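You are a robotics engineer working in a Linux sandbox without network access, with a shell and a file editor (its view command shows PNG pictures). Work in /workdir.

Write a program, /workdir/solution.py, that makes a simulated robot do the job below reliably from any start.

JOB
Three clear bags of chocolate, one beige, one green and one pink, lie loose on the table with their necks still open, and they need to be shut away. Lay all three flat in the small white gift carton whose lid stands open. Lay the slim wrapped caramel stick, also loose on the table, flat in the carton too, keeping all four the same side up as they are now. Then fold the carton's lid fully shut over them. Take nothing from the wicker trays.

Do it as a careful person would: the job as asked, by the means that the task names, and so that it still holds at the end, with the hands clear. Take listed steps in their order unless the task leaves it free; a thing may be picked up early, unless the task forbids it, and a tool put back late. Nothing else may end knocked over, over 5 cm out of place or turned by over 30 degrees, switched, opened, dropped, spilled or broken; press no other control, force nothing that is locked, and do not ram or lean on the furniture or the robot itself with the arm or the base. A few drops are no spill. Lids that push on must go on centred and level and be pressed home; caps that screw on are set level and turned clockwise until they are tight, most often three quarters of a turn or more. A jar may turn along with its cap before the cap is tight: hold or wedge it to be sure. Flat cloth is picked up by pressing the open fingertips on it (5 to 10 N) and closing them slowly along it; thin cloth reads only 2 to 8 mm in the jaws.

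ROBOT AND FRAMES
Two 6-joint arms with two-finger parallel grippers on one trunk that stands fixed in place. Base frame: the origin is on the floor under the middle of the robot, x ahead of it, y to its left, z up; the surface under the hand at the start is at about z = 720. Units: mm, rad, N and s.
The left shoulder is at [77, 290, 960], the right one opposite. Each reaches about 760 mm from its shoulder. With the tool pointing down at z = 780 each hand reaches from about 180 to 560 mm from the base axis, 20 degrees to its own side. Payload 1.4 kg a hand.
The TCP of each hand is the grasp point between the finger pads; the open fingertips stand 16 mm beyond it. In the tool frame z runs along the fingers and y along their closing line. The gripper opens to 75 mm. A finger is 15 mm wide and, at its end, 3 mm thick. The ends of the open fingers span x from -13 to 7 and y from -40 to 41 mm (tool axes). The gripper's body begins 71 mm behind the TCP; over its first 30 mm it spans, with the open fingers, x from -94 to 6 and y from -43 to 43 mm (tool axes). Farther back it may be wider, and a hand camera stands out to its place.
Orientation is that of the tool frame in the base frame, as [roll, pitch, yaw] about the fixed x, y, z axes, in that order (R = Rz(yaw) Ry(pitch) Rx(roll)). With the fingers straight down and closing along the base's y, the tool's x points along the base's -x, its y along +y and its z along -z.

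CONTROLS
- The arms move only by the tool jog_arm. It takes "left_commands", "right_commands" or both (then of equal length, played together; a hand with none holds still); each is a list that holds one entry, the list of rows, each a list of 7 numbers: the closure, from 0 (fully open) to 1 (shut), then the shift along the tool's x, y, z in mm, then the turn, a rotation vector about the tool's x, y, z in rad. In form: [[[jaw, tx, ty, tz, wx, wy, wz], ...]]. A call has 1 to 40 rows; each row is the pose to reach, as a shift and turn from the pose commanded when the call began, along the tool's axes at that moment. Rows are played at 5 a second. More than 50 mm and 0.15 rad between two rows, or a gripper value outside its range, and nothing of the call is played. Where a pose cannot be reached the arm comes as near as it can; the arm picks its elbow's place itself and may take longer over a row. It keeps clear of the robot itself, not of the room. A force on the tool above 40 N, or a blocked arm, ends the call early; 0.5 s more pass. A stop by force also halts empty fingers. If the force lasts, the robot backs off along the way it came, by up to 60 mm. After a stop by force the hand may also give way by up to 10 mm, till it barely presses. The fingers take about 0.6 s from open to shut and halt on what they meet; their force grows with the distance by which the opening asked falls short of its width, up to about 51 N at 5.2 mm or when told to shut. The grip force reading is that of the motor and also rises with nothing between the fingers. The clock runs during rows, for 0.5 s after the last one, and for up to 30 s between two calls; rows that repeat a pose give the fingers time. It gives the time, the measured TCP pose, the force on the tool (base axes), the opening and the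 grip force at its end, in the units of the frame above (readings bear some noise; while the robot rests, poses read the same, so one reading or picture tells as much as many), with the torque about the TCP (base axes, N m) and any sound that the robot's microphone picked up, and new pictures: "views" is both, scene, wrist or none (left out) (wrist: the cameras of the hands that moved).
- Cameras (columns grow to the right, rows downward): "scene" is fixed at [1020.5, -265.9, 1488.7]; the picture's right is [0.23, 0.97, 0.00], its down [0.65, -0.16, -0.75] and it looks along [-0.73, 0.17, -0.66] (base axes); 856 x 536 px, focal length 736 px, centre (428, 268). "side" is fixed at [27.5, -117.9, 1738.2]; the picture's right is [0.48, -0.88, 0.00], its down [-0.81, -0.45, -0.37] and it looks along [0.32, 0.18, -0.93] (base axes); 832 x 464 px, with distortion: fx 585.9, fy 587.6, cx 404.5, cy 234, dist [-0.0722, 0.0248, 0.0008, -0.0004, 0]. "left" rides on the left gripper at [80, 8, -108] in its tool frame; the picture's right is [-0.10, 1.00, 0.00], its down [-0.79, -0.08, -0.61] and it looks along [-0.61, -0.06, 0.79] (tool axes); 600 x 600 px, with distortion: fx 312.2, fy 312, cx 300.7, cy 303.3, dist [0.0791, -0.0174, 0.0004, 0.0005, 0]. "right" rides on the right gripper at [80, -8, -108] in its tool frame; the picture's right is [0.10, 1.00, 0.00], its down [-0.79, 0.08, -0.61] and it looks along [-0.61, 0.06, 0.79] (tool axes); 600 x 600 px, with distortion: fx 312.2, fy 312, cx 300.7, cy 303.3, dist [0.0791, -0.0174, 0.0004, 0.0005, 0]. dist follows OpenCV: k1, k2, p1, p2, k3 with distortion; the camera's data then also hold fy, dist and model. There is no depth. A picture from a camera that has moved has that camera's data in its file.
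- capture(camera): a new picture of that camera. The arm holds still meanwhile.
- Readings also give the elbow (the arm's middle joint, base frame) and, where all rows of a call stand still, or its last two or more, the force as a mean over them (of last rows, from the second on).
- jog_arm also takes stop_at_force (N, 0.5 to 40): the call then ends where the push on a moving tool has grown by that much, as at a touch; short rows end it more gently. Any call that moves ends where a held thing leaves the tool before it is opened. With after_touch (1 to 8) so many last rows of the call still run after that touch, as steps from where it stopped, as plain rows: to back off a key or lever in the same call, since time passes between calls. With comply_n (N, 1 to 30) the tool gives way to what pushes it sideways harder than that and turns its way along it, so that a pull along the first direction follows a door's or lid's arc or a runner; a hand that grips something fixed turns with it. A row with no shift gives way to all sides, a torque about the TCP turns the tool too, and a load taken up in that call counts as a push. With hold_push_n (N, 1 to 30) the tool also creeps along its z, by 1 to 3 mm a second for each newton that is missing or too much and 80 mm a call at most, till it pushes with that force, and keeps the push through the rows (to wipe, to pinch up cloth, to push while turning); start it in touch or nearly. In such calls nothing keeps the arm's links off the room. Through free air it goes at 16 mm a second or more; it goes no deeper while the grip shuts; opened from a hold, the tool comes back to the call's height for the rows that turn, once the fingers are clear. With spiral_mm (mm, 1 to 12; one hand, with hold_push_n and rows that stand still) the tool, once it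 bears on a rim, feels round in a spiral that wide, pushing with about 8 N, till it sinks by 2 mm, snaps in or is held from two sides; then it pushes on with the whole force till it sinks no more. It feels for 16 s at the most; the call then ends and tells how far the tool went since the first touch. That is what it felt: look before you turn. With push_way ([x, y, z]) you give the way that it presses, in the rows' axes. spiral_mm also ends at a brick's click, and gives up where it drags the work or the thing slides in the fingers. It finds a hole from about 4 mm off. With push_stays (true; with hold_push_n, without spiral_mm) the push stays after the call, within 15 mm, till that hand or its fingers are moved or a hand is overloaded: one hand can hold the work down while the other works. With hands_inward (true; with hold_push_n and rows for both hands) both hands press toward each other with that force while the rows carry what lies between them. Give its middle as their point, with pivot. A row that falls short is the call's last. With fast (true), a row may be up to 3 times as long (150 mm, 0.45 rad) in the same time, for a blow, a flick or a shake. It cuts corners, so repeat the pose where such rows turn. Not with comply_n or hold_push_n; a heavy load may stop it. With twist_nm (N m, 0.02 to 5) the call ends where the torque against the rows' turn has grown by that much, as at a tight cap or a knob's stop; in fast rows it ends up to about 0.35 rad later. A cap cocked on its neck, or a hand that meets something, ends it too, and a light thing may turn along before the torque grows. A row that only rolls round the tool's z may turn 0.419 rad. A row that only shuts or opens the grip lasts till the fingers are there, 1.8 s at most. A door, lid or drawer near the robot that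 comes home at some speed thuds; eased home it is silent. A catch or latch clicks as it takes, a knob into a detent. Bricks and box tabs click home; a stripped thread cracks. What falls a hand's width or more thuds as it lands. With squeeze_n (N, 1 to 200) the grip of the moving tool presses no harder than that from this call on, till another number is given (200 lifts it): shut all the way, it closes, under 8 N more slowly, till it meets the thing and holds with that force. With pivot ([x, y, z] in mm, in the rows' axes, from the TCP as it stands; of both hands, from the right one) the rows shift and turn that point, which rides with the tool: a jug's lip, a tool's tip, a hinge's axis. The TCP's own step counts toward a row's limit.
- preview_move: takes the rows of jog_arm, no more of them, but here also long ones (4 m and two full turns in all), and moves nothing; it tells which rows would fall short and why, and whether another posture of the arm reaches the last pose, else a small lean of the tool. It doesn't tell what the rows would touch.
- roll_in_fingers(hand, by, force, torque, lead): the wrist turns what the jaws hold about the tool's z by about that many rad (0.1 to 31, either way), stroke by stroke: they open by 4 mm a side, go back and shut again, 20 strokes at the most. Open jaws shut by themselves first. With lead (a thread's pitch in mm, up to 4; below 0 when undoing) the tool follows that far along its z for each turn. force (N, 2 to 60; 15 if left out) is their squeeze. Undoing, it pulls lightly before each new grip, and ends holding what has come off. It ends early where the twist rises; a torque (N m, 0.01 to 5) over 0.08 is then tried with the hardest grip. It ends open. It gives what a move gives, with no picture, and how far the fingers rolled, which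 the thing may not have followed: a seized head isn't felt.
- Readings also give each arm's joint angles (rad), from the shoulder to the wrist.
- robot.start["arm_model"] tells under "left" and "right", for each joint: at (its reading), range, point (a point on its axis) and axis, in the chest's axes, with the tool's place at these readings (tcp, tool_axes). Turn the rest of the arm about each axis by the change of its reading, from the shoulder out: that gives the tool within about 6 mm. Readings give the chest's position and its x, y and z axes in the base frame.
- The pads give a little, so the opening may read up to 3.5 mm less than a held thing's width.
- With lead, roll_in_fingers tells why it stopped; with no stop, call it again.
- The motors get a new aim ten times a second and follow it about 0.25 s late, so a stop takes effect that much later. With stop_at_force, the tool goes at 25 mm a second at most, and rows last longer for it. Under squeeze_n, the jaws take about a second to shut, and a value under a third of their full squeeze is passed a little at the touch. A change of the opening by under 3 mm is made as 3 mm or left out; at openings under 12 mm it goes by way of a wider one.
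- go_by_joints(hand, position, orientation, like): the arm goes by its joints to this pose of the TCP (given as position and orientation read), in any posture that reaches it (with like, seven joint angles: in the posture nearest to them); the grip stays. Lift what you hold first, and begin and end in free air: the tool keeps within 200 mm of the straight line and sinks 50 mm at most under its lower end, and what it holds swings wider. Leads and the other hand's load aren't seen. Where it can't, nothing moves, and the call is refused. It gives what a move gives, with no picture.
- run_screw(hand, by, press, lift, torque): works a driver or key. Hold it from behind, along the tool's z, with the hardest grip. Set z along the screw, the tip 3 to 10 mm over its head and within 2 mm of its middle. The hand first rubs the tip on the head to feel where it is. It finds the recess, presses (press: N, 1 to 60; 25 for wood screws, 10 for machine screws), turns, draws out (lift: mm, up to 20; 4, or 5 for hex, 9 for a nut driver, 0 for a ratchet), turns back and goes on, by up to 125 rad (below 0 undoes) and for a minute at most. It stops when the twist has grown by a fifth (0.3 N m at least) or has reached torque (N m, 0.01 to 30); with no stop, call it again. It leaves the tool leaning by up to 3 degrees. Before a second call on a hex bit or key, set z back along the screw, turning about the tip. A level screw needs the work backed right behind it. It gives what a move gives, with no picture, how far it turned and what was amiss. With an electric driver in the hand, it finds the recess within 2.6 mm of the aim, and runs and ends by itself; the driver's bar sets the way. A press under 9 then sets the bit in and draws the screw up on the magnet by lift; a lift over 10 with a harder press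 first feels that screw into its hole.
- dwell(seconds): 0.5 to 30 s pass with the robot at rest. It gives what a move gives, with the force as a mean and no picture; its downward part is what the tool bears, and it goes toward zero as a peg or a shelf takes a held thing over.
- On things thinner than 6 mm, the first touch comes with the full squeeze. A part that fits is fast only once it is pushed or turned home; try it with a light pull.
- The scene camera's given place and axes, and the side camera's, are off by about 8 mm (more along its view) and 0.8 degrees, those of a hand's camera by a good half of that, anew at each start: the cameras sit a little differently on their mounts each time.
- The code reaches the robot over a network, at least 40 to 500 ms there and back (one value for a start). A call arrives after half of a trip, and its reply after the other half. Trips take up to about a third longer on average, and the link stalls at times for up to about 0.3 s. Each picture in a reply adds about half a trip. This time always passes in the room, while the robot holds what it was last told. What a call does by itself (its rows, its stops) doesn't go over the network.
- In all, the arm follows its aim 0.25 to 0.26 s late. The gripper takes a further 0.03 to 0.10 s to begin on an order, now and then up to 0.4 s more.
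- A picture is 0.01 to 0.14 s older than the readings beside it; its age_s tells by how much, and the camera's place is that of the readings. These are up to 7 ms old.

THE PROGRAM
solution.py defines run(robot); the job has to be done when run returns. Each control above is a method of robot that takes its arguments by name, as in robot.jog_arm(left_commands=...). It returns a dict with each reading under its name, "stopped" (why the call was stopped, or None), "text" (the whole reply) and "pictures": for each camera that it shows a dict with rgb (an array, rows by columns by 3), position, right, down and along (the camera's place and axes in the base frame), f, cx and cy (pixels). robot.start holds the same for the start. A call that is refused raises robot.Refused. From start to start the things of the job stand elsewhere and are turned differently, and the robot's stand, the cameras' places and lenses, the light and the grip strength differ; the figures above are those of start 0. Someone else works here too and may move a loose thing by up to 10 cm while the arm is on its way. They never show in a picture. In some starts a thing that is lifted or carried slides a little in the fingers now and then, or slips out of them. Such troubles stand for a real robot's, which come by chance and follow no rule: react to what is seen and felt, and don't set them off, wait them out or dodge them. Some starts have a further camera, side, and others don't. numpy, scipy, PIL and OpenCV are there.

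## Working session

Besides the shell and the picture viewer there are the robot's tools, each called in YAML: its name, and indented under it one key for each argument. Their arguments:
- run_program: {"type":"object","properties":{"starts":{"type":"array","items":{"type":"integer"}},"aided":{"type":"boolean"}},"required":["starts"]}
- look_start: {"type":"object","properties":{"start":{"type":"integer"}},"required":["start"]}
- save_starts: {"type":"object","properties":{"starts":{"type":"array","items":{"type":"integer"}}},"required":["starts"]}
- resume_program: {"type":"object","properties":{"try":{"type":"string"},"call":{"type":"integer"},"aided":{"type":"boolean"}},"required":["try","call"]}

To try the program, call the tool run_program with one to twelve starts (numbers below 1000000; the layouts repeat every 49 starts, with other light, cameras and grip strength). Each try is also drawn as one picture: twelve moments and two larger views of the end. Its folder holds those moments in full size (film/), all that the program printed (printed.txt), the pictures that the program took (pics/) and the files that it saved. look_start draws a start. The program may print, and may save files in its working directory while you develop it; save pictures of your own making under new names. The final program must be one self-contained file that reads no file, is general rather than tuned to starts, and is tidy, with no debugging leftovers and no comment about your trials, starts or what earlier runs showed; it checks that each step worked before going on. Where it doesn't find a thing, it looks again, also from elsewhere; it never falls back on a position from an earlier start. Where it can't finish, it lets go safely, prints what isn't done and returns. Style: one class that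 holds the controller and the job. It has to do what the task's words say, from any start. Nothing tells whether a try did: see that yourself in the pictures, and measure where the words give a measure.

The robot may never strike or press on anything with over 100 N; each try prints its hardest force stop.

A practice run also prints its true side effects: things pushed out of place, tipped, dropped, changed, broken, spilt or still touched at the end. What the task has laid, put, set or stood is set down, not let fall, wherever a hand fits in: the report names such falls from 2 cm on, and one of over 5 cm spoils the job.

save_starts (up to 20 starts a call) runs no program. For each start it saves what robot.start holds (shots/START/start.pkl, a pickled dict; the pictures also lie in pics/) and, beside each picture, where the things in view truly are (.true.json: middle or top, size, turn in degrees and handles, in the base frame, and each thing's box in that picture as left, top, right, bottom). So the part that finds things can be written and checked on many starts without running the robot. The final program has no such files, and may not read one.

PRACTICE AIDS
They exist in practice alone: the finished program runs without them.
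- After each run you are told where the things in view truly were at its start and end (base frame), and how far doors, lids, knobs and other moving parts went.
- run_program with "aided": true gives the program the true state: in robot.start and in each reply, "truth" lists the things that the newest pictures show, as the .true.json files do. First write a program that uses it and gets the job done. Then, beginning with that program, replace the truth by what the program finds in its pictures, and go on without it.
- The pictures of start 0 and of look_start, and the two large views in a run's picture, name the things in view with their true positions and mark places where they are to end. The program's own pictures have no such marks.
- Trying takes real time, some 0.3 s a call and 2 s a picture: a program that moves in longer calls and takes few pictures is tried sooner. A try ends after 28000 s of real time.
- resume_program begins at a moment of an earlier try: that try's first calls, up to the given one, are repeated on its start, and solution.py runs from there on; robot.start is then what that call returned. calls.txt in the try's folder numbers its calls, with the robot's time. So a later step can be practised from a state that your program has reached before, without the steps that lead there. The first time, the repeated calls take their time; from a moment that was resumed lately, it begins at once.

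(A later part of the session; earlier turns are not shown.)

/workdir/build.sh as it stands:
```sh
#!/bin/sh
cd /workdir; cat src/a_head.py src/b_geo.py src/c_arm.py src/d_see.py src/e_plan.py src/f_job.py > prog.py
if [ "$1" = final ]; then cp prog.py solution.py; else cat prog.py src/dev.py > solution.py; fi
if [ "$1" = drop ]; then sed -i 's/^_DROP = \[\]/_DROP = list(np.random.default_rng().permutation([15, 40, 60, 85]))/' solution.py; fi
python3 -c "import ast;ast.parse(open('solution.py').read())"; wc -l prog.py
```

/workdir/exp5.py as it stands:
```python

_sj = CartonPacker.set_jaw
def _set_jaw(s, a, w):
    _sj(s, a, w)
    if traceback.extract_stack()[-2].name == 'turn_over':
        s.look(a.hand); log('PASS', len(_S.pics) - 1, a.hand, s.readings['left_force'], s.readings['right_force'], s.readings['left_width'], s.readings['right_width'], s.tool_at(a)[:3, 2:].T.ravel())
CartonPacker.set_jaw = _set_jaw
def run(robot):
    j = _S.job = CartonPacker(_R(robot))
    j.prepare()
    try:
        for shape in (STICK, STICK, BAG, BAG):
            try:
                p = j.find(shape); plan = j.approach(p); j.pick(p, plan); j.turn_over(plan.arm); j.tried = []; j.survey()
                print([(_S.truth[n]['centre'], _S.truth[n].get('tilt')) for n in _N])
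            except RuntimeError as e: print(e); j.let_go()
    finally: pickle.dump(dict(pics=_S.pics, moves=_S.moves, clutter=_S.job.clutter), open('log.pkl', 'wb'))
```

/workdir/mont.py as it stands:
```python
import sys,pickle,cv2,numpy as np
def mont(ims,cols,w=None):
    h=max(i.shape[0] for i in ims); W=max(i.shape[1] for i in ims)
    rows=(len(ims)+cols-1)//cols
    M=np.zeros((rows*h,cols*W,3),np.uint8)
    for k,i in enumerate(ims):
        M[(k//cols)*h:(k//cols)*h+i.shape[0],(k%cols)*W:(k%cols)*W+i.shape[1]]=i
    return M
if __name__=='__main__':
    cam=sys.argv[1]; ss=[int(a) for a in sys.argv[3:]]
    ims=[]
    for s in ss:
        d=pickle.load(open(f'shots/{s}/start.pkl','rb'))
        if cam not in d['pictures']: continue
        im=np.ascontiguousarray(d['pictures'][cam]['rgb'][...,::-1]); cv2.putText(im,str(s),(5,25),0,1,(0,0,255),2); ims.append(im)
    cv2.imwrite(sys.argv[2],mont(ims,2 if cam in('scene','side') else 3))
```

```bash
cd /workdir && cat src/b_geo.py src/dev.py
```

```text
def pose(position=(0, 0, 0), turn=(0, 0, 0)):
    """Poses from positions and rotation vectors, which broadcast against each other."""
    position, turn = np.broadcast_arrays(np.asarray(position, float), np.asarray(turn, float))
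    out = np.zeros(position.shape[:-1] + (4, 4))
    rotation = Rotation.from_rotvec(turn.reshape(-1, 3).copy()).as_matrix()
    out[..., :3, :3] = rotation.reshape(out.shape[:-2] + (3, 3))
    out[..., :3, 3], out[..., 3, 3] = position, 1
    return out


def shift(x=0.0, y=0.0, z=0.0):
    return pose(np.stack(np.broadcast_arrays(x, y, z), -1))


def spin(axis, angle):
    return pose(turn=np.multiply.outer(angle, np.eye(3)["xyz".index(axis)]))


def on_table(x, y, yaw):
    return shift(x, y, TABLE) @ spin("z", yaw)


def from_axes(position, axes):
    return pose(position, Rotation.from_matrix(np.transpose(axes)).as_rotvec())


def hand_pose(frame, facing=0.0, pitch=0.0, lean=0.0):
    """Tool poses with the fingertips at a frame's origin; pitch swings them the way they face."""
    return frame @ spin("z", facing) @ spin("x", lean) @ spin("y", np.pi - pitch) @ pose(-TIP)


def yaw_of(frame):
    return np.arctan2(frame[..., 1, 0], frame[..., 0, 0])


def levelled(frame):
    return on_table(frame[0, 3], frame[1, 3], yaw_of(frame))


def turn_of(frame):
    return Rotation.from_matrix(frame[..., :3, :3]).as_rotvec()


def apart(one, other):
    """Distance between two frames as seen from above."""
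    return norm(one[..., :2, 3] - other[..., :2, 3], axis=-1)


def carry(frame, points):
    """Points (n x 3) given in one frame or many, expressed in the parent frame."""
    return points @ np.swapaxes(frame[..., :3, :3], -1, -2) + frame[..., None, :3, 3]


def place_of(frame, point):
    return frame[..., :3, :3] @ point + frame[..., :3, 3]


def angle_about(axis, one, other):
    """The turn about a unit axis that takes one direction to the other."""
    return np.arctan2(np.cross(one, other) @ axis,
                      (one * other).sum(-1) - (one @ axis) * (other @ axis))


def crossing(eyes, guesses):
    """Where the rays from the eyes through guesses at one point meet."""
    rays = (guesses - eyes) / norm(guesses - eyes, axis=1, keepdims=True)
    weights = 1.003 * np.eye(3) - rays[:, :, None] * rays[:, None]
    return np.linalg.solve(weights.sum(0), np.einsum("nij,nj->i", weights, guesses))


def wrap(angle, period=2 * np.pi):
    return (angle + period / 2) % period - period / 2


def ramp(value, zero, one):
    return np.clip((value - zero) / (one - zero), 0, 1)


def grid(*axes):
    """All combinations of the given values, one flat array for each axis."""
    return [a.ravel().astype(float) for a in np.meshgrid(*axes, indexing="ij")]


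def span(limit, step):
    return np.arange(-int(limit / step), int(limit / step) + 1) * step


def project(view, points, camera=None):
    """Pixels at which a view shows the points."""
    camera = view.camera if camera is None else camera
    local = (points - camera[:3, 3]) @ camera[:3, :3]
    depth = np.maximum(local[..., 2], 1e-3)
    x, y = np.clip(local[..., 0] / depth, -1.5, 1.5), np.clip(local[..., 1] / depth, -1.5, 1.5)
    k1, k2, p1, p2, k3 = view.dist
    r = np.minimum(x * x + y * y, 2.5)
    gain = 1 + r * (k1 + r * (k2 + r * k3))
    return np.stack([x * gain + 2 * p1 * x * y + p2 * (r + 2 * x * x),
                     y * gain + 2 * p2 * x * y + p1 * (r + 2 * y * y)], -1) * view.f + view.centre


def along_ray(view, frame, heights):
    """A frame moved, along the camera's line of sight to it, to each of these heights."""
    ray = (view.camera - frame)[:3, 3]
    return pose(np.outer(heights - frame[2, 3], ray / ray[2])) @ frame


def sample(image, pixels, outside=0.0):
    """Values of an image at a list or a table of pixels."""
    table = pixels.reshape(-1, pixels.shape[-2], 2).astype(np.float32)
    values = cv2.remap(image, table, None, cv2.INTER_LINEAR, borderValue=outside)
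    return values.reshape(pixels.shape[:-1] + image.shape[2:])


def blur(image, sigma):
    return cv2.GaussianBlur(image.astype(np.float32), (0, 0), sigma)


def distance_to(mask):
    """Distance of each cell to a mask, in cells; below zero within it."""
    outside, inside = (cv2.distanceTransform(np.uint8(part), cv2.DIST_L2, 5) for part in (~mask, mask))
    return outside.clip(0, 99) - inside


def cover(mask, pixels):
    """Mark the convex hull of the pixels in a mask."""
    cv2.fillConvexPoly(mask, cv2.convexHull(np.round(pixels).astype(np.int32)), 1)


def outline_of(shape):
    """Points in pairs just inside a packet's long edges, from its foot to its neck."""
    x, y = grid(np.linspace(-1, 1, 7), (-1, 1))
    return np.c_[x * (shape.film[0] - 4), y * (shape.film[1] - 4), 4 + 0 * x]


def carton_faces(lid):
    """Corners of the four walls, the floor, the lid and its flap in the carton's frame."""
    foot = np.array([[1, 1, 0], [1, -1, 0], [-1, -1, 0], [-1, 1, 0]]) * [HALF_WIDTH, HALF_LENGTH, 0]
    rim = foot + [0, 0, RIM]
    out, inward = np.array([[-np.cos(lid), 0, np.sin(lid)], [-np.sin(lid), 0, -np.cos(lid)]])
    fold = rim[:2] + (LID - 2.3) * out + [[0, -2, 0], [0, 2, 0]]
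    walls = [[foot[i], foot[i - 1], rim[i - 1], rim[i]] for i in range(4)]
    return np.array(walls + [foot + [0, 0, 2],
                             [rim[0], rim[1], rim[1] + LID * out, rim[0] + LID * out],
                             [fold[0], fold[1], fold[1] + FLAP * inward, fold[0] + FLAP * inward]])


def unobstructed(points, eye, lid):
    """Which points the carton leaves in sight of the eye (all in the carton's frame)."""
    rays = eye - points
    length = norm(rays, axis=-1)
    free = np.ones(length.shape, bool)
    for face in carton_faces(lid):
        sides = face[[1, 3]] - face[0]
        normal = np.cross(*sides)
        part = ((face[0] - points) @ normal) / (rays @ normal + 1e-9)
        hit = (points + part[..., None] * rays - face[0]) @ sides.T / (sides ** 2).sum(1)
        free &= ~((part * length > 0.5) & (part < 1) & (abs(hit - 0.5) < 0.5).all(-1))
    return free


def carton_edges(eye, lid):
    """Points on the carton's edges that the eye can see, and the edges' directions there."""
    faces = carton_faces(lid)
    lines = [wall[pair] for wall in faces[:4] for pair in ([0, 1], [2, 3], [0, 3])]
    lines += [faces[5][pair] for pair in ([1, 2], [2, 3], [3, 0])] + [faces[6][[2, 3]]]
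    points, along = [], []
    for a, b in lines:
        count = int(norm(b - a) / 8)
        points += [a + (b - a) * (i + 0.5) / count for i in range(count)]
        along += [(b - a) / norm(b - a)] * count
    seen = unobstructed(np.array(points), eye, lid)
    return np.array(points)[seen], np.array(along)[seen]



# ---------------------------------------------------------------- DEV ONLY
import builtins, pickle, time, traceback, os
np.set_printoptions(precision=1, suppress=True, linewidth=200)
cv2.setNumThreads(1)
_f = open('out.txt', 'a'); _S = Record(truth={}, n=0, pics=[], job=None, clock=0, t0=time.time())
def log(*a): builtins.print(f'[{_S.n}]', *a, file=_f, flush=True)
def print(*a): builtins.print(*a); log('PRINT', *a)
_N = ['filled almond bag', 'filled matcha bag', 'filled strawberry bag', 'spare caramel slim stick']
def _upd(r):
    t = r.get('truth')
    for a in (t['things'] if isinstance(t, dict) else t) if t else (): _S.truth[a['name']] = a
def _fr(f): return f'{f[:3, 3]}/{yaw_of(f) / DEG:.1f}'
def _perr(f):
    c = [(norm(f[:2, 3] - _S.truth[n]['centre'][:2]), n) for n in _N if n in _S.truth]
    if not c: return ''
    t = _S.truth[min(c)[1]]; e = inv(shift(*t['centre']) @ shift(z=-4) @ spin('z', (t['yaw'] + 90) * DEG)) @ f
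    return f"ERR {t['name'].split()[1]} {_fr(e)} sz{t['size'][2]:.0f}" + (f" tilt{t['tilt']}" if 'tilt' in t else '')
def _cerr(f):
    t = _S.truth.get('gift carton')
    return 'ERR ' + _fr(inv(on_table(*t.get('top', t.get('centre'))[:2], t['yaw'] * DEG)) @ f) if t else ''
class _R:
    def __init__(s, r): s.r = r; s.start = r.start; s.Refused = r.Refused; _upd(r.start)
    def __getattr__(s, n):
        def f(**k):
            t = time.time(); r = getattr(s.r, n)(**k); _S.times[n] = round(_S.times.get(n, 0) + time.time() - t, 1); _S.n += 1; _upd(r); _S.clock = r.get('clock', _S.clock)
            x = [l for l in r['text'].split('\n') if l and not l.startswith(('left_', 'right_', 'clock', 'chest', 'left joints', 'right joints', 'stops so far'))]
            if n == 'jog_arm' and (x or r['stopped']): log('  TEXT', r['stopped'], x)
            for c, p in (r.get('pictures') or {}).items():
                j = _S.job
                _S.pics.append(dict(name=c, call=_S.n, pic={**p, 'rgb': cv2.imencode('.jpg', p['rgb'][..., ::-1], [1, 94, cv2.IMWRITE_JPEG_SAMPLING_FACTOR, cv2.IMWRITE_JPEG_SAMPLING_FACTOR_444])[1]},
                                    truth={k: v for k, v in _S.truth.items() if k in _N or 'carton' in k}, why=[f.name for f in traceback.extract_stack() if f.name not in ('g', 'f', 'look', 'tour', '<listcomp>')][-1],
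                                    state=pickle.dumps({k: v for k, v in vars(j).items() if k not in ('robot', 'clutter', 'readings')} | {'readings': {k: v for k, v in j.readings.items() if k not in ('pictures', 'truth')}})))
            return r
        return f
def _wrap(name, fmt):
    if not hasattr(CartonPacker, name): return
    o = getattr(CartonPacker, name)
    def g(s, *a, **k):
        r = o(s, *a, **k)
        try:
            t = fmt(s, r, *a, **k)
            if t is not None: log(name, t)
        except Exception as e: log(name, 'LOGFAIL', repr(e))
        return r
    setattr(CartonPacker, name, g)
def _in(n): return any(f.name == n for f in traceback.extract_stack())
_wrap('calibrate', lambda s, r, a, V: f"n{len(V)} miss{np.array([v.miss for v in V])} {_cerr(s.carton.frame)}" + ''.join(f"\n    off{a.offset / DEG} sag{a.sag[1:5] * 1e3} m{(inv(a.given_mount) @ a.mount)[:3, 3]}" for a in s.arms.values()) if a.hand == 'right' else None)
_fo = CartonPacker.follow; _S.moves = []; _S.times = {}
def _follow(s, a, W, *x, **k):
    e = dict(n=_S.n, hand=a.hand, here=s.joints(a), lead=a.lead.copy(), W=np.array(W), why=traceback.extract_stack()[-2].name, held=bool(a.held)); _S.moves.append(e)
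    r = _fo(s, a, W, *x, **k); e.update(got=s.joints(a), lead2=a.lead.copy()); return r
CartonPacker.follow = _follow
_wrap('fit_carton', lambda s, r, v, *a, **k: None if _in('search_carton') or _in('calibrate') or (r.share > .8 and (_in('survey') or _in('register'))) else f"p{len(_S.pics) - 1} {v.name} met{r.met} share{r.share:.2f} lid{r.lid / DEG:.1f} {_cerr(r.frame)}")
_wrap('sight_carton', lambda s, r, v, t: f"p{len(_S.pics) - 1} NONE" if not r else None if r.share > .88 else f"p{len(_S.pics) - 1} met{r.met} share{r.share:.2f} {_cerr(r.frame)}")
_wrap('search_carton', lambda s, r, *a: f"{_fr(r.frame)} met{r.met} share{r.share:.2f} {_cerr(r.frame)}" if r else 'NONE')
_wrap('track_carton', lambda s, r, *a: f"{_fr(s.carton.frame)} lid{s.carton.lid / DEG:.1f} {_cerr(s.carton.frame)}" if _in('survey') else None)
_wrap('note_packets', lambda s, r, V: f"p{len(_S.pics) - 1} " + ' | '.join(f"{p.shape.name[:3]} {p.score:.2f} {p.frame[:2, 3].round()}" for p in s.loose))
_wrap('fit_packet', lambda s, r, v, sh, f, *a, **k: None if _in('spot_packets') or _in('find_stray') or _in('refind') else f"p{len(_S.pics) - 1} {_S.pics[-1]['why']} o{r.outline:.2f} s{r.sweet:.2f} r{r.rosy:.2f} c{r.colour:.2f} t{r.total:.2f} moved{_fr(inv(f) @ r.frame)} {_perr(r.frame)}")
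_wrap('best_packet', lambda s, r, v, sh, F, *a: f"p{len(_S.pics) - 1} refind o{r.outline:.2f} s{r.sweet:.2f} r{r.rosy:.2f} t{r.total:.2f} {_perr(r.frame)}" if _in('refind') else None)
_wrap('find_stray', lambda s, r: f"p{len(_S.pics) - 1} s{r.sweet:.2f} c{r.colour:.2f} {_fr(inv(s.carton.frame) @ r.frame)} nod{np.arcsin(-r.frame[2, 0]) / DEG:.0f} {_perr(r.frame)}")
_wrap('count_in', lambda s, r, p, *a: f"{r} {_fr(inv(s.carton.frame) @ p.frame)} carton {_cerr(s.carton.frame)}")
_wrap('plan_nudge', lambda s, r, p, l: f"{r.cost:.1f} {r.arm.hand} from{place_of(inv(p.frame) @ r.tools[0], TIP)[:2]} {(r.tools[-1] - r.tools[0])[:2, 3]} x{r.tools[0][:3, 0]} z{r.tools[0][:3, 2]}" if r else 'none')
_wrap('plan_grip', lambda s, b, p, *a: None if _in('find') or a else f"{b.cost:.1f} {b.arm.hand} p{np.arcsin(-b.hold[2, 0]) / DEG:.0f} s{wrap(np.arctan2(b.grip[1, 1], b.grip[0, 1]) - np.pi / 2, np.pi) / DEG:.0f} l{np.arcsin(b.grip[2, 1]) / DEG:.0f} a{place_of(b.grip, TIP)[0]:.0f} w{b.opening:.0f} {'' if b.spot is None else 'RELAY ' + _fr(b.spot)}")
_wrap('slide', lambda s, r, a, t, *x, **k: f"miss{s.tool_at(a)[:3, 3] - t[:3, 3]}" if norm(s.tool_at(a)[:3, 3] - t[:3, 3]) > 2 else None)
_wrap('lower', lambda s, r, a, t, *x, **k: f"h{r:.1f} d{s.tool_at(a)[:2, 3] - t[:2, 3]} rot{turn_of(inv(t) @ s.tool_at(a)) / DEG} F{s.readings[a.hand + '_force']}")
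_wrap('set_jaw', lambda s, r, a, w: f"w{s.opening(a)}" if w == 0 else None)
_wrap('plan_fold', lambda s, r: f"{r.cost:.1f} {r.arm.hand} x{(inv(s.carton.frame) @ r.tools[0])[:3, 0]} z{(inv(s.carton.frame) @ r.tools[0])[:3, 2]}")
_wrap('plan_shove', lambda s, r, a: f"{r.cost:.1f} {r.arm.hand}")
_wrap('attempt', lambda s, r, st, *a: f"{st.__name__} {r} clock{_S.clock} real{time.time() - _S.t0:.0f} cpu{time.process_time():.0f} rss{__import__('resource').getrusage(0).ru_maxrss >> 10}" if st.__name__ != 'park' else None)
def run(robot):
    _S.job = CartonPacker(_R(robot))
    try: _S.job.run()
    except Exception: log(traceback.format_exc()); raise
    finally: log(_S.times, len(_S.pics)); pickle.dump(dict(pics=_S.pics, moves=_S.moves, clutter=_S.job.clutter), open('log.pkl', 'wb'))

_DROP = []
if _DROP:
    _tr = CartonPacker.travel; _dropped = []
    def _travel(s, a, goal):
        k = len(s.packed)
        if a.held and _in('lay') and not _in('set_down') and k not in _dropped and _DROP[k] is not None:
            _dropped.append(k); W = np.vstack([s.joints(a), s.route(a, goal)])
            Q = np.concatenate([np.linspace(p, q, 20) for p, q in zip(W, W[1:])])
            d = apart(s.tool_at(a, Q) @ a.held.frame, s.carton.frame); i = np.argmax(d <= max(_DROP[k], d[-1]))
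            s.follow(a, list(W[1:i // 20 + 1]) + [Q[i]], 28); log('FORCED DROP', _fr(inv(s.carton.frame) @ s.tool_at(a) @ a.held.frame))
            s.set_jaw(a, s.opening(a) + 14); s.set_jaw(a, 0); raise RuntimeError('forced drop')
        return _tr(s, a, goal)
    CartonPacker.travel = _travel
```

```bash
cd /workdir && ./build.sh && cat exp5.py >> solution.py && tail -5 solution.py && df -h /workdir | tail -1
```

```text
1525 prog.py
            try:
                p = j.find(shape); plan = j.approach(p); j.pick(p, plan); j.turn_over(plan.arm); j.tried = []; j.survey()
                print([(_S.truth[n]['centre'], _S.truth[n].get('tilt')) for n in _N])
            except RuntimeError as e: print(e); j.let_go()
    finally: pickle.dump(dict(pics=_S.pics, moves=_S.moves, clutter=_S.job.clutter), open('log.pkl', 'wb'))
/dev/vda        252G  3.4G   78G   5% /
```

run_program:
  starts: [26,3]
  aided: true

```text
start 26: the program crashed; ended at 377 s after 134 calls; force stops 0; side effects: open bag tipped; spare stick tipped; open bag is still touched; picture: runs/034_start26/film.png
truly, at the start (base frame, mm): filled almond bag middle [340.0, -132.0, 724.0], turned -158.0 degrees; gift carton top [504.0, 44.0, 722.0], turned -110.0 degrees; filled matcha bag middle [531.0, -279.0, 724.0], turned -87.0 degrees; filled strawberry bag middle [444.0, 279.0, 724.0], turned -14.0 degrees; spare caramel slim stick middle [647.0, 99.0, 723.0], turned -7.0 degrees; gift carton lid middle [475.0, -35.0, 810.0], turned to 120.1 degrees (shut 0.0, open 150.0); gift carton middle [504.0, 44.0, 739.0], turned -110.0 degrees; berry cake middle [430.0, -431.0, 760.0], turned -94.0 degrees; berry cake middle [460.0, -433.0, 759.0], turned -95.0 degrees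; lemon cake middle [496.0, -432.0, 762.0], turned -95.0 degrees; cake menu card middle [393.0, -473.0, 757.0], turned -95.0 degrees; lemon cake middle [525.0, -433.0, 762.0], turned -95.0 degrees; pistachio cake middle [432.0, -487.0, 761.0], turned -95.0 degrees; lemon cake middle [555.0, -435.0, 764.0], turned -95.0 degrees; pistachio cake middle [462.0, -490.0, 761.0], turned -95.0 degrees
truly, at the end (base frame, mm): filled almond bag middle [340.0, -132.0, 724.0], turned -158.0 degrees; gift carton top [504.0, 44.0, 722.0], turned -110.0 degrees; filled matcha bag middle [531.0, -279.0, 724.0], turned -87.0 degrees; filled strawberry bag middle [313.0, 144.0, 750.0], turned 25.0 degrees; spare caramel slim stick middle [462.0, -121.0, 723.0], turned -134.0 degrees; gift carton lid middle [475.0, -34.0, 810.0], turned to 119.6 degrees (shut 0.0, open 150.0); gift carton middle [504.0, 44.0, 739.0], turned -110.0 degrees
truly, parts that move: gift carton lid turns from 0 (shut) to 150 (open) degrees: 120.1 at the start, 119.6 to 120.1 on the way, 119.6 at the end
[([340.0, -132.0, 724.0], 0), ([531.0, -279.0, 724.0], 0), ([444.0, 279.0, 724.0], 0), ([462.0, -121.0, 723.0], 180)]
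the caramel stick seems to lie the other way round
the right hand stays short of its aim
Traceback (most recent call last):
  File "solution.py", line 1629, in run
    p = j.find(shape); plan = j.approach(p); j.pick(p, plan); j.turn_over(plan.arm); j.tried = []; j.survey()
                                                              ~~~~~~~~~~~^^^^^^^^^^
  File "solution.py", line 1400, in turn_over
    self.set_aside(taker, self.free_spots())
    ~~~~~~~~~~~~~~^^^^^^^^^^^^^^^^^^^^^^^^^^
  File "solution.py", line 1379, in set_aside
    self.set_down(arm, self.landing(arm, spots), 32)
    ~~~~~~~~~~~~~^^^^^^^^^^^^^^^^^^^^^^^^^^^^^^^^^^^
  File "solution.py", line 1362, in set_down
    self.slide(arm, shift(z=rise - 4) @ tool)
    ~~~~~~~~~~^^^^^^^^^^^^^^^^^^^^^^^^^^^^^^^
  File "solution.py", line 1566, in g
    r = o(s, *a, **k)
  File "solution.py", line 374, in slide
    raise RuntimeError(f"the {arm.hand} hand stays short of its aim")
RuntimeError: the right hand stays short of its aim

During handling of the above exception, another exception occurred:

Traceback (most recent call last):
  File "solution.py", line 1631, in run
    except RuntimeError as e: print(e); j.let_go()
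                                        ~~~~~~~~^^
  File "solution.py", line 1494, in let_go
    self.set_aside(arm, self.free_spots())
    ~~~~~~~~~~~~~~^^^^^^^^^^^^^^^^^^^^^^^^
  File "solution.py", line 1379, in set_aside
    self.set_down(arm, self.landing(arm, spots), 32)
    ~~~~~~~~~~~~~^^^^^^^^^^^^^^^^^^^^^^^^^^^^^^^^^^^
  File "solution.py", line 1362, in set_down
    self.slide(arm, shift(z=rise - 4) @ tool)
    ~~~~~~~~~~^^^^^^^^^^^^^^^^^^^^^^^^^^^^^^^
  File "solution.py", line 1566, in g
    r = o(s, *a, **k)
  File "solution.py", line 374, in slide
    raise RuntimeError(f"the {arm.hand} hand stays short of its aim")
RuntimeError: the right hand stays short of its aim

start 3: the program ran to its end; ended at 501 s after 188 calls; force stops 0; side effects: spare stick tipped; picture: runs/034_start3/film.png
truly, at the start (base frame, mm): filled almond bag middle [313.0, -59.0, 724.0], turned -84.0 degrees; gift carton top [327.0, 117.0, 722.0], turned 165.0 degrees; filled matcha bag middle [360.0, -176.0, 724.0], turned -161.0 degrees; filled strawberry bag middle [243.0, 368.0, 724.0], turned 11.0 degrees; spare caramel slim stick middle [528.0, 216.0, 723.0], turned 60.0 degrees; gift carton lid middle [246.0, 138.0, 810.0], turned to 120.1 degrees (shut 0.0, open 150.0); cake menu card middle [373.0, -432.0, 757.0], turned -87.0 degrees; berry cake middle [404.0, -385.0, 760.0], turned -86.0 degrees; pistachio cake middle [414.0, -441.0, 761.0], turned -87.0 degrees; berry cake middle [434.0, -383.0, 759.0], turned -87.0 degrees; pistachio cake middle [444.0, -439.0, 761.0], turned -87.0 degrees; lemon cake middle [470.0, -377.0, 762.0], turned -86.0 degrees; tart menu card middle [379.0, -531.0, 749.0], turned -87.0 degrees; white cake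 middle [475.0, -432.0, 762.0], turned -87.0 degrees; dark cake middle [457.0, -491.0, 757.0], turned -86.0 degrees; milk tart middle [419.0, -547.0, 760.0], turned -88.0 degrees
truly, at the end (base frame, mm): filled almond bag middle [313.0, -59.0, 724.0], turned -84.0 degrees; gift carton top [327.0, 117.0, 722.0], turned 165.0 degrees; filled matcha bag middle [396.0, -236.0, 724.0], turned -89.0 degrees; filled strawberry bag middle [243.0, 368.0, 724.0], turned 11.0 degrees; spare caramel slim stick middle [458.0, -117.0, 723.0], turned 47.0 degrees; gift carton lid middle [246.0, 138.0, 810.0], turned to 120.1 degrees (shut 0.0, open 150.0); berry cake middle [404.0, -385.0, 760.0], turned -86.0 degrees; berry cake middle [434.0, -383.0, 759.0], turned -87.0 degrees; cake menu card middle [373.0, -432.0, 757.0], turned -87.0 degrees; lemon cake middle [470.0, -377.0, 762.0], turned -86.0 degrees; pistachio cake middle [414.0, -441.0, 761.0], turned -87.0 degrees; pistachio cake middle [444.0, -439.0, 761.0], turned -87.0 degrees; lemon cake middle [499.0, -374.0, 762.0], turned -87.0 degrees; white cake middle [475.0, -432.0, 762.0], turned -87.0 degrees; lemon cake middle [528.0, -372.0, 764.0], turned -87.0 degrees; white cake middle [507.0, -428.0, 764.0], turned -87.0 degrees
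truly, parts that move: gift carton lid turns from 0 (shut) to 150 (open) degrees: 120.1 at the start, 120.1 to 120.1 on the way, 120.1 at the end
[([313.0, -59.0, 724.0], 0), ([360.0, -176.0, 724.0], 0), ([243.0, 368.0, 724.0], 0), ([458.0, -117.0, 723.0], 180)]
the caramel stick seems to lie the other way round
[([313.0, -59.0, 724.0], 0), ([400.0, 303.0, 724.0], 180), ([243.0, 368.0, 724.0], 0), ([458.0, -117.0, 723.0], 180)]
[([313.0, -59.0, 724.0], 0), ([396.0, -236.0, 724.0], 0), ([243.0, 368.0, 724.0], 0), ([458.0, -117.0, 723.0], 180)]
```

```bash
cd /workdir && cut -c1-190 runs/034_start26/out.txt | tail -70; cat pm.py; cat rep.py
```

```text
[6] search_carton [500.2  51.3 713.9]/-110.0 met166 share0.93 ERR [-5.6 -6.1 -6.1]/-0.0
[31] calibrate n10 miss[0.9 0.8 1.8 1.1 1.7 1.2 2.4 0.7 2.4 1.2] ERR [-1.1  3.2  0. ]/-1.1
    off[-0.3 -0.3 -0.   3.1  0.8  3.1] sag[0.5 0.4 3.9 3.4] m[-0.8 -4.3 -1.6]
    off[-0.2 -0.4  0.   2.   1.1  3.3] sag[0.4 0.4 4.5 3.3] m[-0.7  2.6  5.7]
[33] note_packets p13 bag 2.32 [ 530. -278.] | bag 2.17 [451. 281.] | car 2.01 [651.  97.] | bag 2.00 [ 341. -133.]
[37] track_carton [507.3  43.7 720. ]/-111.1 lid121.0 ERR [-0.8  3.2  0. ]/-1.1
[37] note_packets p17 bag 2.32 [ 530. -277.] | bag 2.17 [447. 282.] | bag 1.96 [ 342. -133.] | car 1.93 [650.  94.]
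[37] plan_grip 6.4 left p45 s30 l0 a5 w70 RELAY [580. 180. 720.]/180.0
[39] best_packet p18 refind o0.66 s0.57 r0.07 t1.18 ERR caramel [ 7.4  8.1 12. ]/-0.5 sz7 tilt0
[39] plan_grip 4.8 left p38 s30 l0 a5 w70 
[42] best_packet p19 refind o0.77 s0.40 r0.08 t1.15 ERR caramel [ 3.7 -2.8  9. ]/-0.5 sz7 tilt0
[48] lower h9.7 d[ 3.6 -1.1] rot[-0.3 -0.3  0.1] F[-6.9, 1.1, 2.5]
[49] set_jaw w28.4
[51] fit_packet p20 pick o0.31 s0.44 r0.08 c1.00 t1.29 moved[-18.    0.4   0. ]/-4.5 ERR caramel [-6.7 -8.   9.4]/-4.7 sz7 tilt1
[58] set_jaw w28.7
[59] PASS 21 right [0.2, 0.0, 1.6] [-1.0, -0.5, 0.7] 28.4 28.7 [  0.5   0.9  -0.1 437.2 -74.4 936.4]
[61] PASS 22 left [-0.4, 0.2, 1.1] [-0.7, -0.9, 1.3] 75.1 28.7 [  0.2  -0.9  -0.3 381.4 -37.3 978.4]
[72] lower h7.7 d[ 1.  -0.4] rot[-0.3  0.1  0. ] F[4.2, 1.4, 0.8]
[80] track_carton [506.4  43.8 720. ]/-111.1 lid121.0 ERR [-0.6  2.3  0. ]/-1.1
[80] note_packets p26 bag 2.32 [ 530. -277.] | bag 2.17 [451. 281.] | bag 1.93 [ 343. -131.] | car 1.91 [ 464. -124.]
[80] PRINT [([340.0, -132.0, 724.0], 0), ([531.0, -279.0, 724.0], 0), ([444.0, 279.0, 724.0], 0), ([462.0, -121.0, 723.0], 180)]
[84] track_carton [506.4  43.8 720. ]/-111.1 lid121.0 ERR [-0.7  2.3  0. ]/-1.1
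[84] note_packets p30 bag 2.33 [ 530. -277.] | bag 2.17 [447. 282.] | bag 1.93 [ 343. -132.] | car 1.91 [ 464. -124.]
[84] plan_grip 1.6 left p30 s10 l0 a-12 w58 
[87] best_packet p31 refind o0.66 s0.46 r0.04 t1.05 ERR caramel [ 1.6 -3.   9. ]/179.0 sz7 tilt180
[87] plan_grip 1.3 left p30 s10 l0 a-12 w58 
[90] best_packet p32 refind o0.77 s0.47 r0.07 t1.14 ERR caramel [1.7 3.4 9. ]/0.5 sz7 tilt180
[90] PRINT the caramel stick seems to lie the other way round
[98] track_carton [506.2  43.9 720. ]/-111.1 lid121.0 ERR [-0.6  2.1  0. ]/-1.1
[98] note_packets p36 bag 2.33 [ 530. -277.] | bag 2.17 [451. 281.] | bag 1.96 [ 343. -132.] | car 1.92 [ 464. -124.]
[98] plan_grip 0.0 left p15 s0 l0 a-12 w70 
[100] best_packet p37 refind o0.82 s0.81 r0.17 t1.50 ERR strawberry [ 2.4 -2.8 11. ]/-1.0 sz8 tilt0
[100] plan_grip 0.0 left p15 s0 l0 a-12 w70 
[103] best_packet p38 refind o0.70 s0.88 r0.16 t1.49 ERR strawberry [ 3.4 -2.8  5. ]/-1.0 sz8 tilt0
[110] lower h1.6 d[ 1.4 -0.6] rot[-0.3 -0.2 -0. ] F[1.3, -0.8, -0.5]
[111] set_jaw w43.2
[113] fit_packet p39 pick o0.34 s0.81 r0.16 c0.92 t1.58 moved[-2.  0. -0.]/-0.0 ERR strawberry [ 0.5 -2.2  0.4]/-1.0 sz8 tilt0
[116] slide miss[-0.5 -0.3 -2.7]
[119] set_jaw w40.6
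[120] PASS 40 right [0.4, 0.4, 1.1] [-1.8, -1.1, 2.1] 40.0 40.6 [ -0.2   1.   -0.  380.3  60.7 957.7]
[122] PASS 41 left [-1.2, 0.7, 1.6] [-0.7, -1.6, 2.9] 75.1 41.2 [  0.3  -1.   -0.  408.9  76.1 955.5]
[130] PRINT the right hand stays short of its aim
[132]   TEXT None ['right hand out of reach, approached as far as the arm can: row 1 (row 1: joint 4, 6 at its end (1 is at the shoulder); short by 8.0 mm and 0.017 rad)']
import cv2,glob,sys
from mont import mont
d=glob.glob('/workdir/runs/*'+sys.argv[1])[-1]+'/pics/'
ims=[]
for n in sys.argv[2:]:
    f=glob.glob(d+n+'*.png')[0]; im=cv2.imread(f)
    if 'right' in f or 'left' in f: im=im[:450]
    k=min(480/im.shape[1],360/im.shape[0]); im=cv2.resize(im,None,fx=k,fy=k,interpolation=cv2.INTER_AREA)
    cv2.putText(im,n,(4,16),0,.55,(255,0,0),2); ims.append(im)
cv2.imwrite('/workdir/v/a.png',mont(ims,min(3,len(ims))))
import sys,pickle,glob,time,os
from mont import mont
exec(open('/workdir/prog.py').read())
np.set_printoptions(precision=2,suppress=True,linewidth=190)
cv2.setNumThreads(1)
_C={}
def LOG(run):
    if run not in _C: _C[run]=pickle.load(open(glob.glob(f'/workdir/runs/*{run}')[-1]+'/log.pkl','rb'))
    return _C[run]
def get(run,i):
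    e=LOG(run)['pics'][i]; j=CartonPacker.__new__(CartonPacker); vars(j).update(pickle.loads(e['state'])); j.clutter=LOG(run)['clutter']; j.random=np.random.default_rng(0); vars(j).setdefault('home',np.eye(4)); [vars(a).setdefault('base',np.zeros(3)) for a in j.arms.values()]
    p={**e['pic'],'rgb':cv2.imdecode(e['pic']['rgb'],1)[...,::-1]}; j.robot=Record(capture=lambda camera:{'pictures':{camera:p}})
    return j,j.look(e['name']),e
def draw(j,v,carton=None,packets=()):
    im=np.ascontiguousarray(v.rgb[...,::-1]).astype(np.uint8); c=carton or j.carton
    if c:
        pts,_=carton_edges((inv(c.frame)@v.camera)[:3,3],c.lid)
        for u in project(v,carry(c.frame,pts)): cv2.circle(im,tuple(np.round(u*8).astype(int).tolist()),10,(0,0,255),-1,shift=3)
    for p in packets:
        for m,h,z in((0,p.shape.film,4),(p.shape.sweet_at,p.shape.sweet,p.shape.thick-1)):
            cv2.polylines(im,[np.round(8*project(v,carry(p.frame,np.array([[m+a*h[0],b*h[1],z] for a,b in((1,1),(1,-1),(-1,-1),(-1,1))])))).astype(np.int32)],True,(255,0,0),1,shift=3)
    return im
if __name__=='__main__':
    ims=[]
    for a in sys.argv[1:]:
        if '_' in a: run=a; continue
        j,v,e=get(run,int(a)); arm=j.arms.get(v.name)
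        im=draw(j,v,None,j.loose+([Record(shape=arm.held.shape,frame=j.tool_at(arm)@arm.held.frame)] if arm and arm.held else []))
        im=im[:450] if v.hand else im; k=min(480/im.shape[1],360/im.shape[0]); im=cv2.resize(im,None,fx=k,fy=k,interpolation=cv2.INTER_AREA)
        cv2.putText(im,f"{a} {e['why']}",(4,16),0,.55,(255,0,0),2); ims.append(im)
    cv2.imwrite('/workdir/v/a.png',mont(ims,min(3,len(ims))))
```

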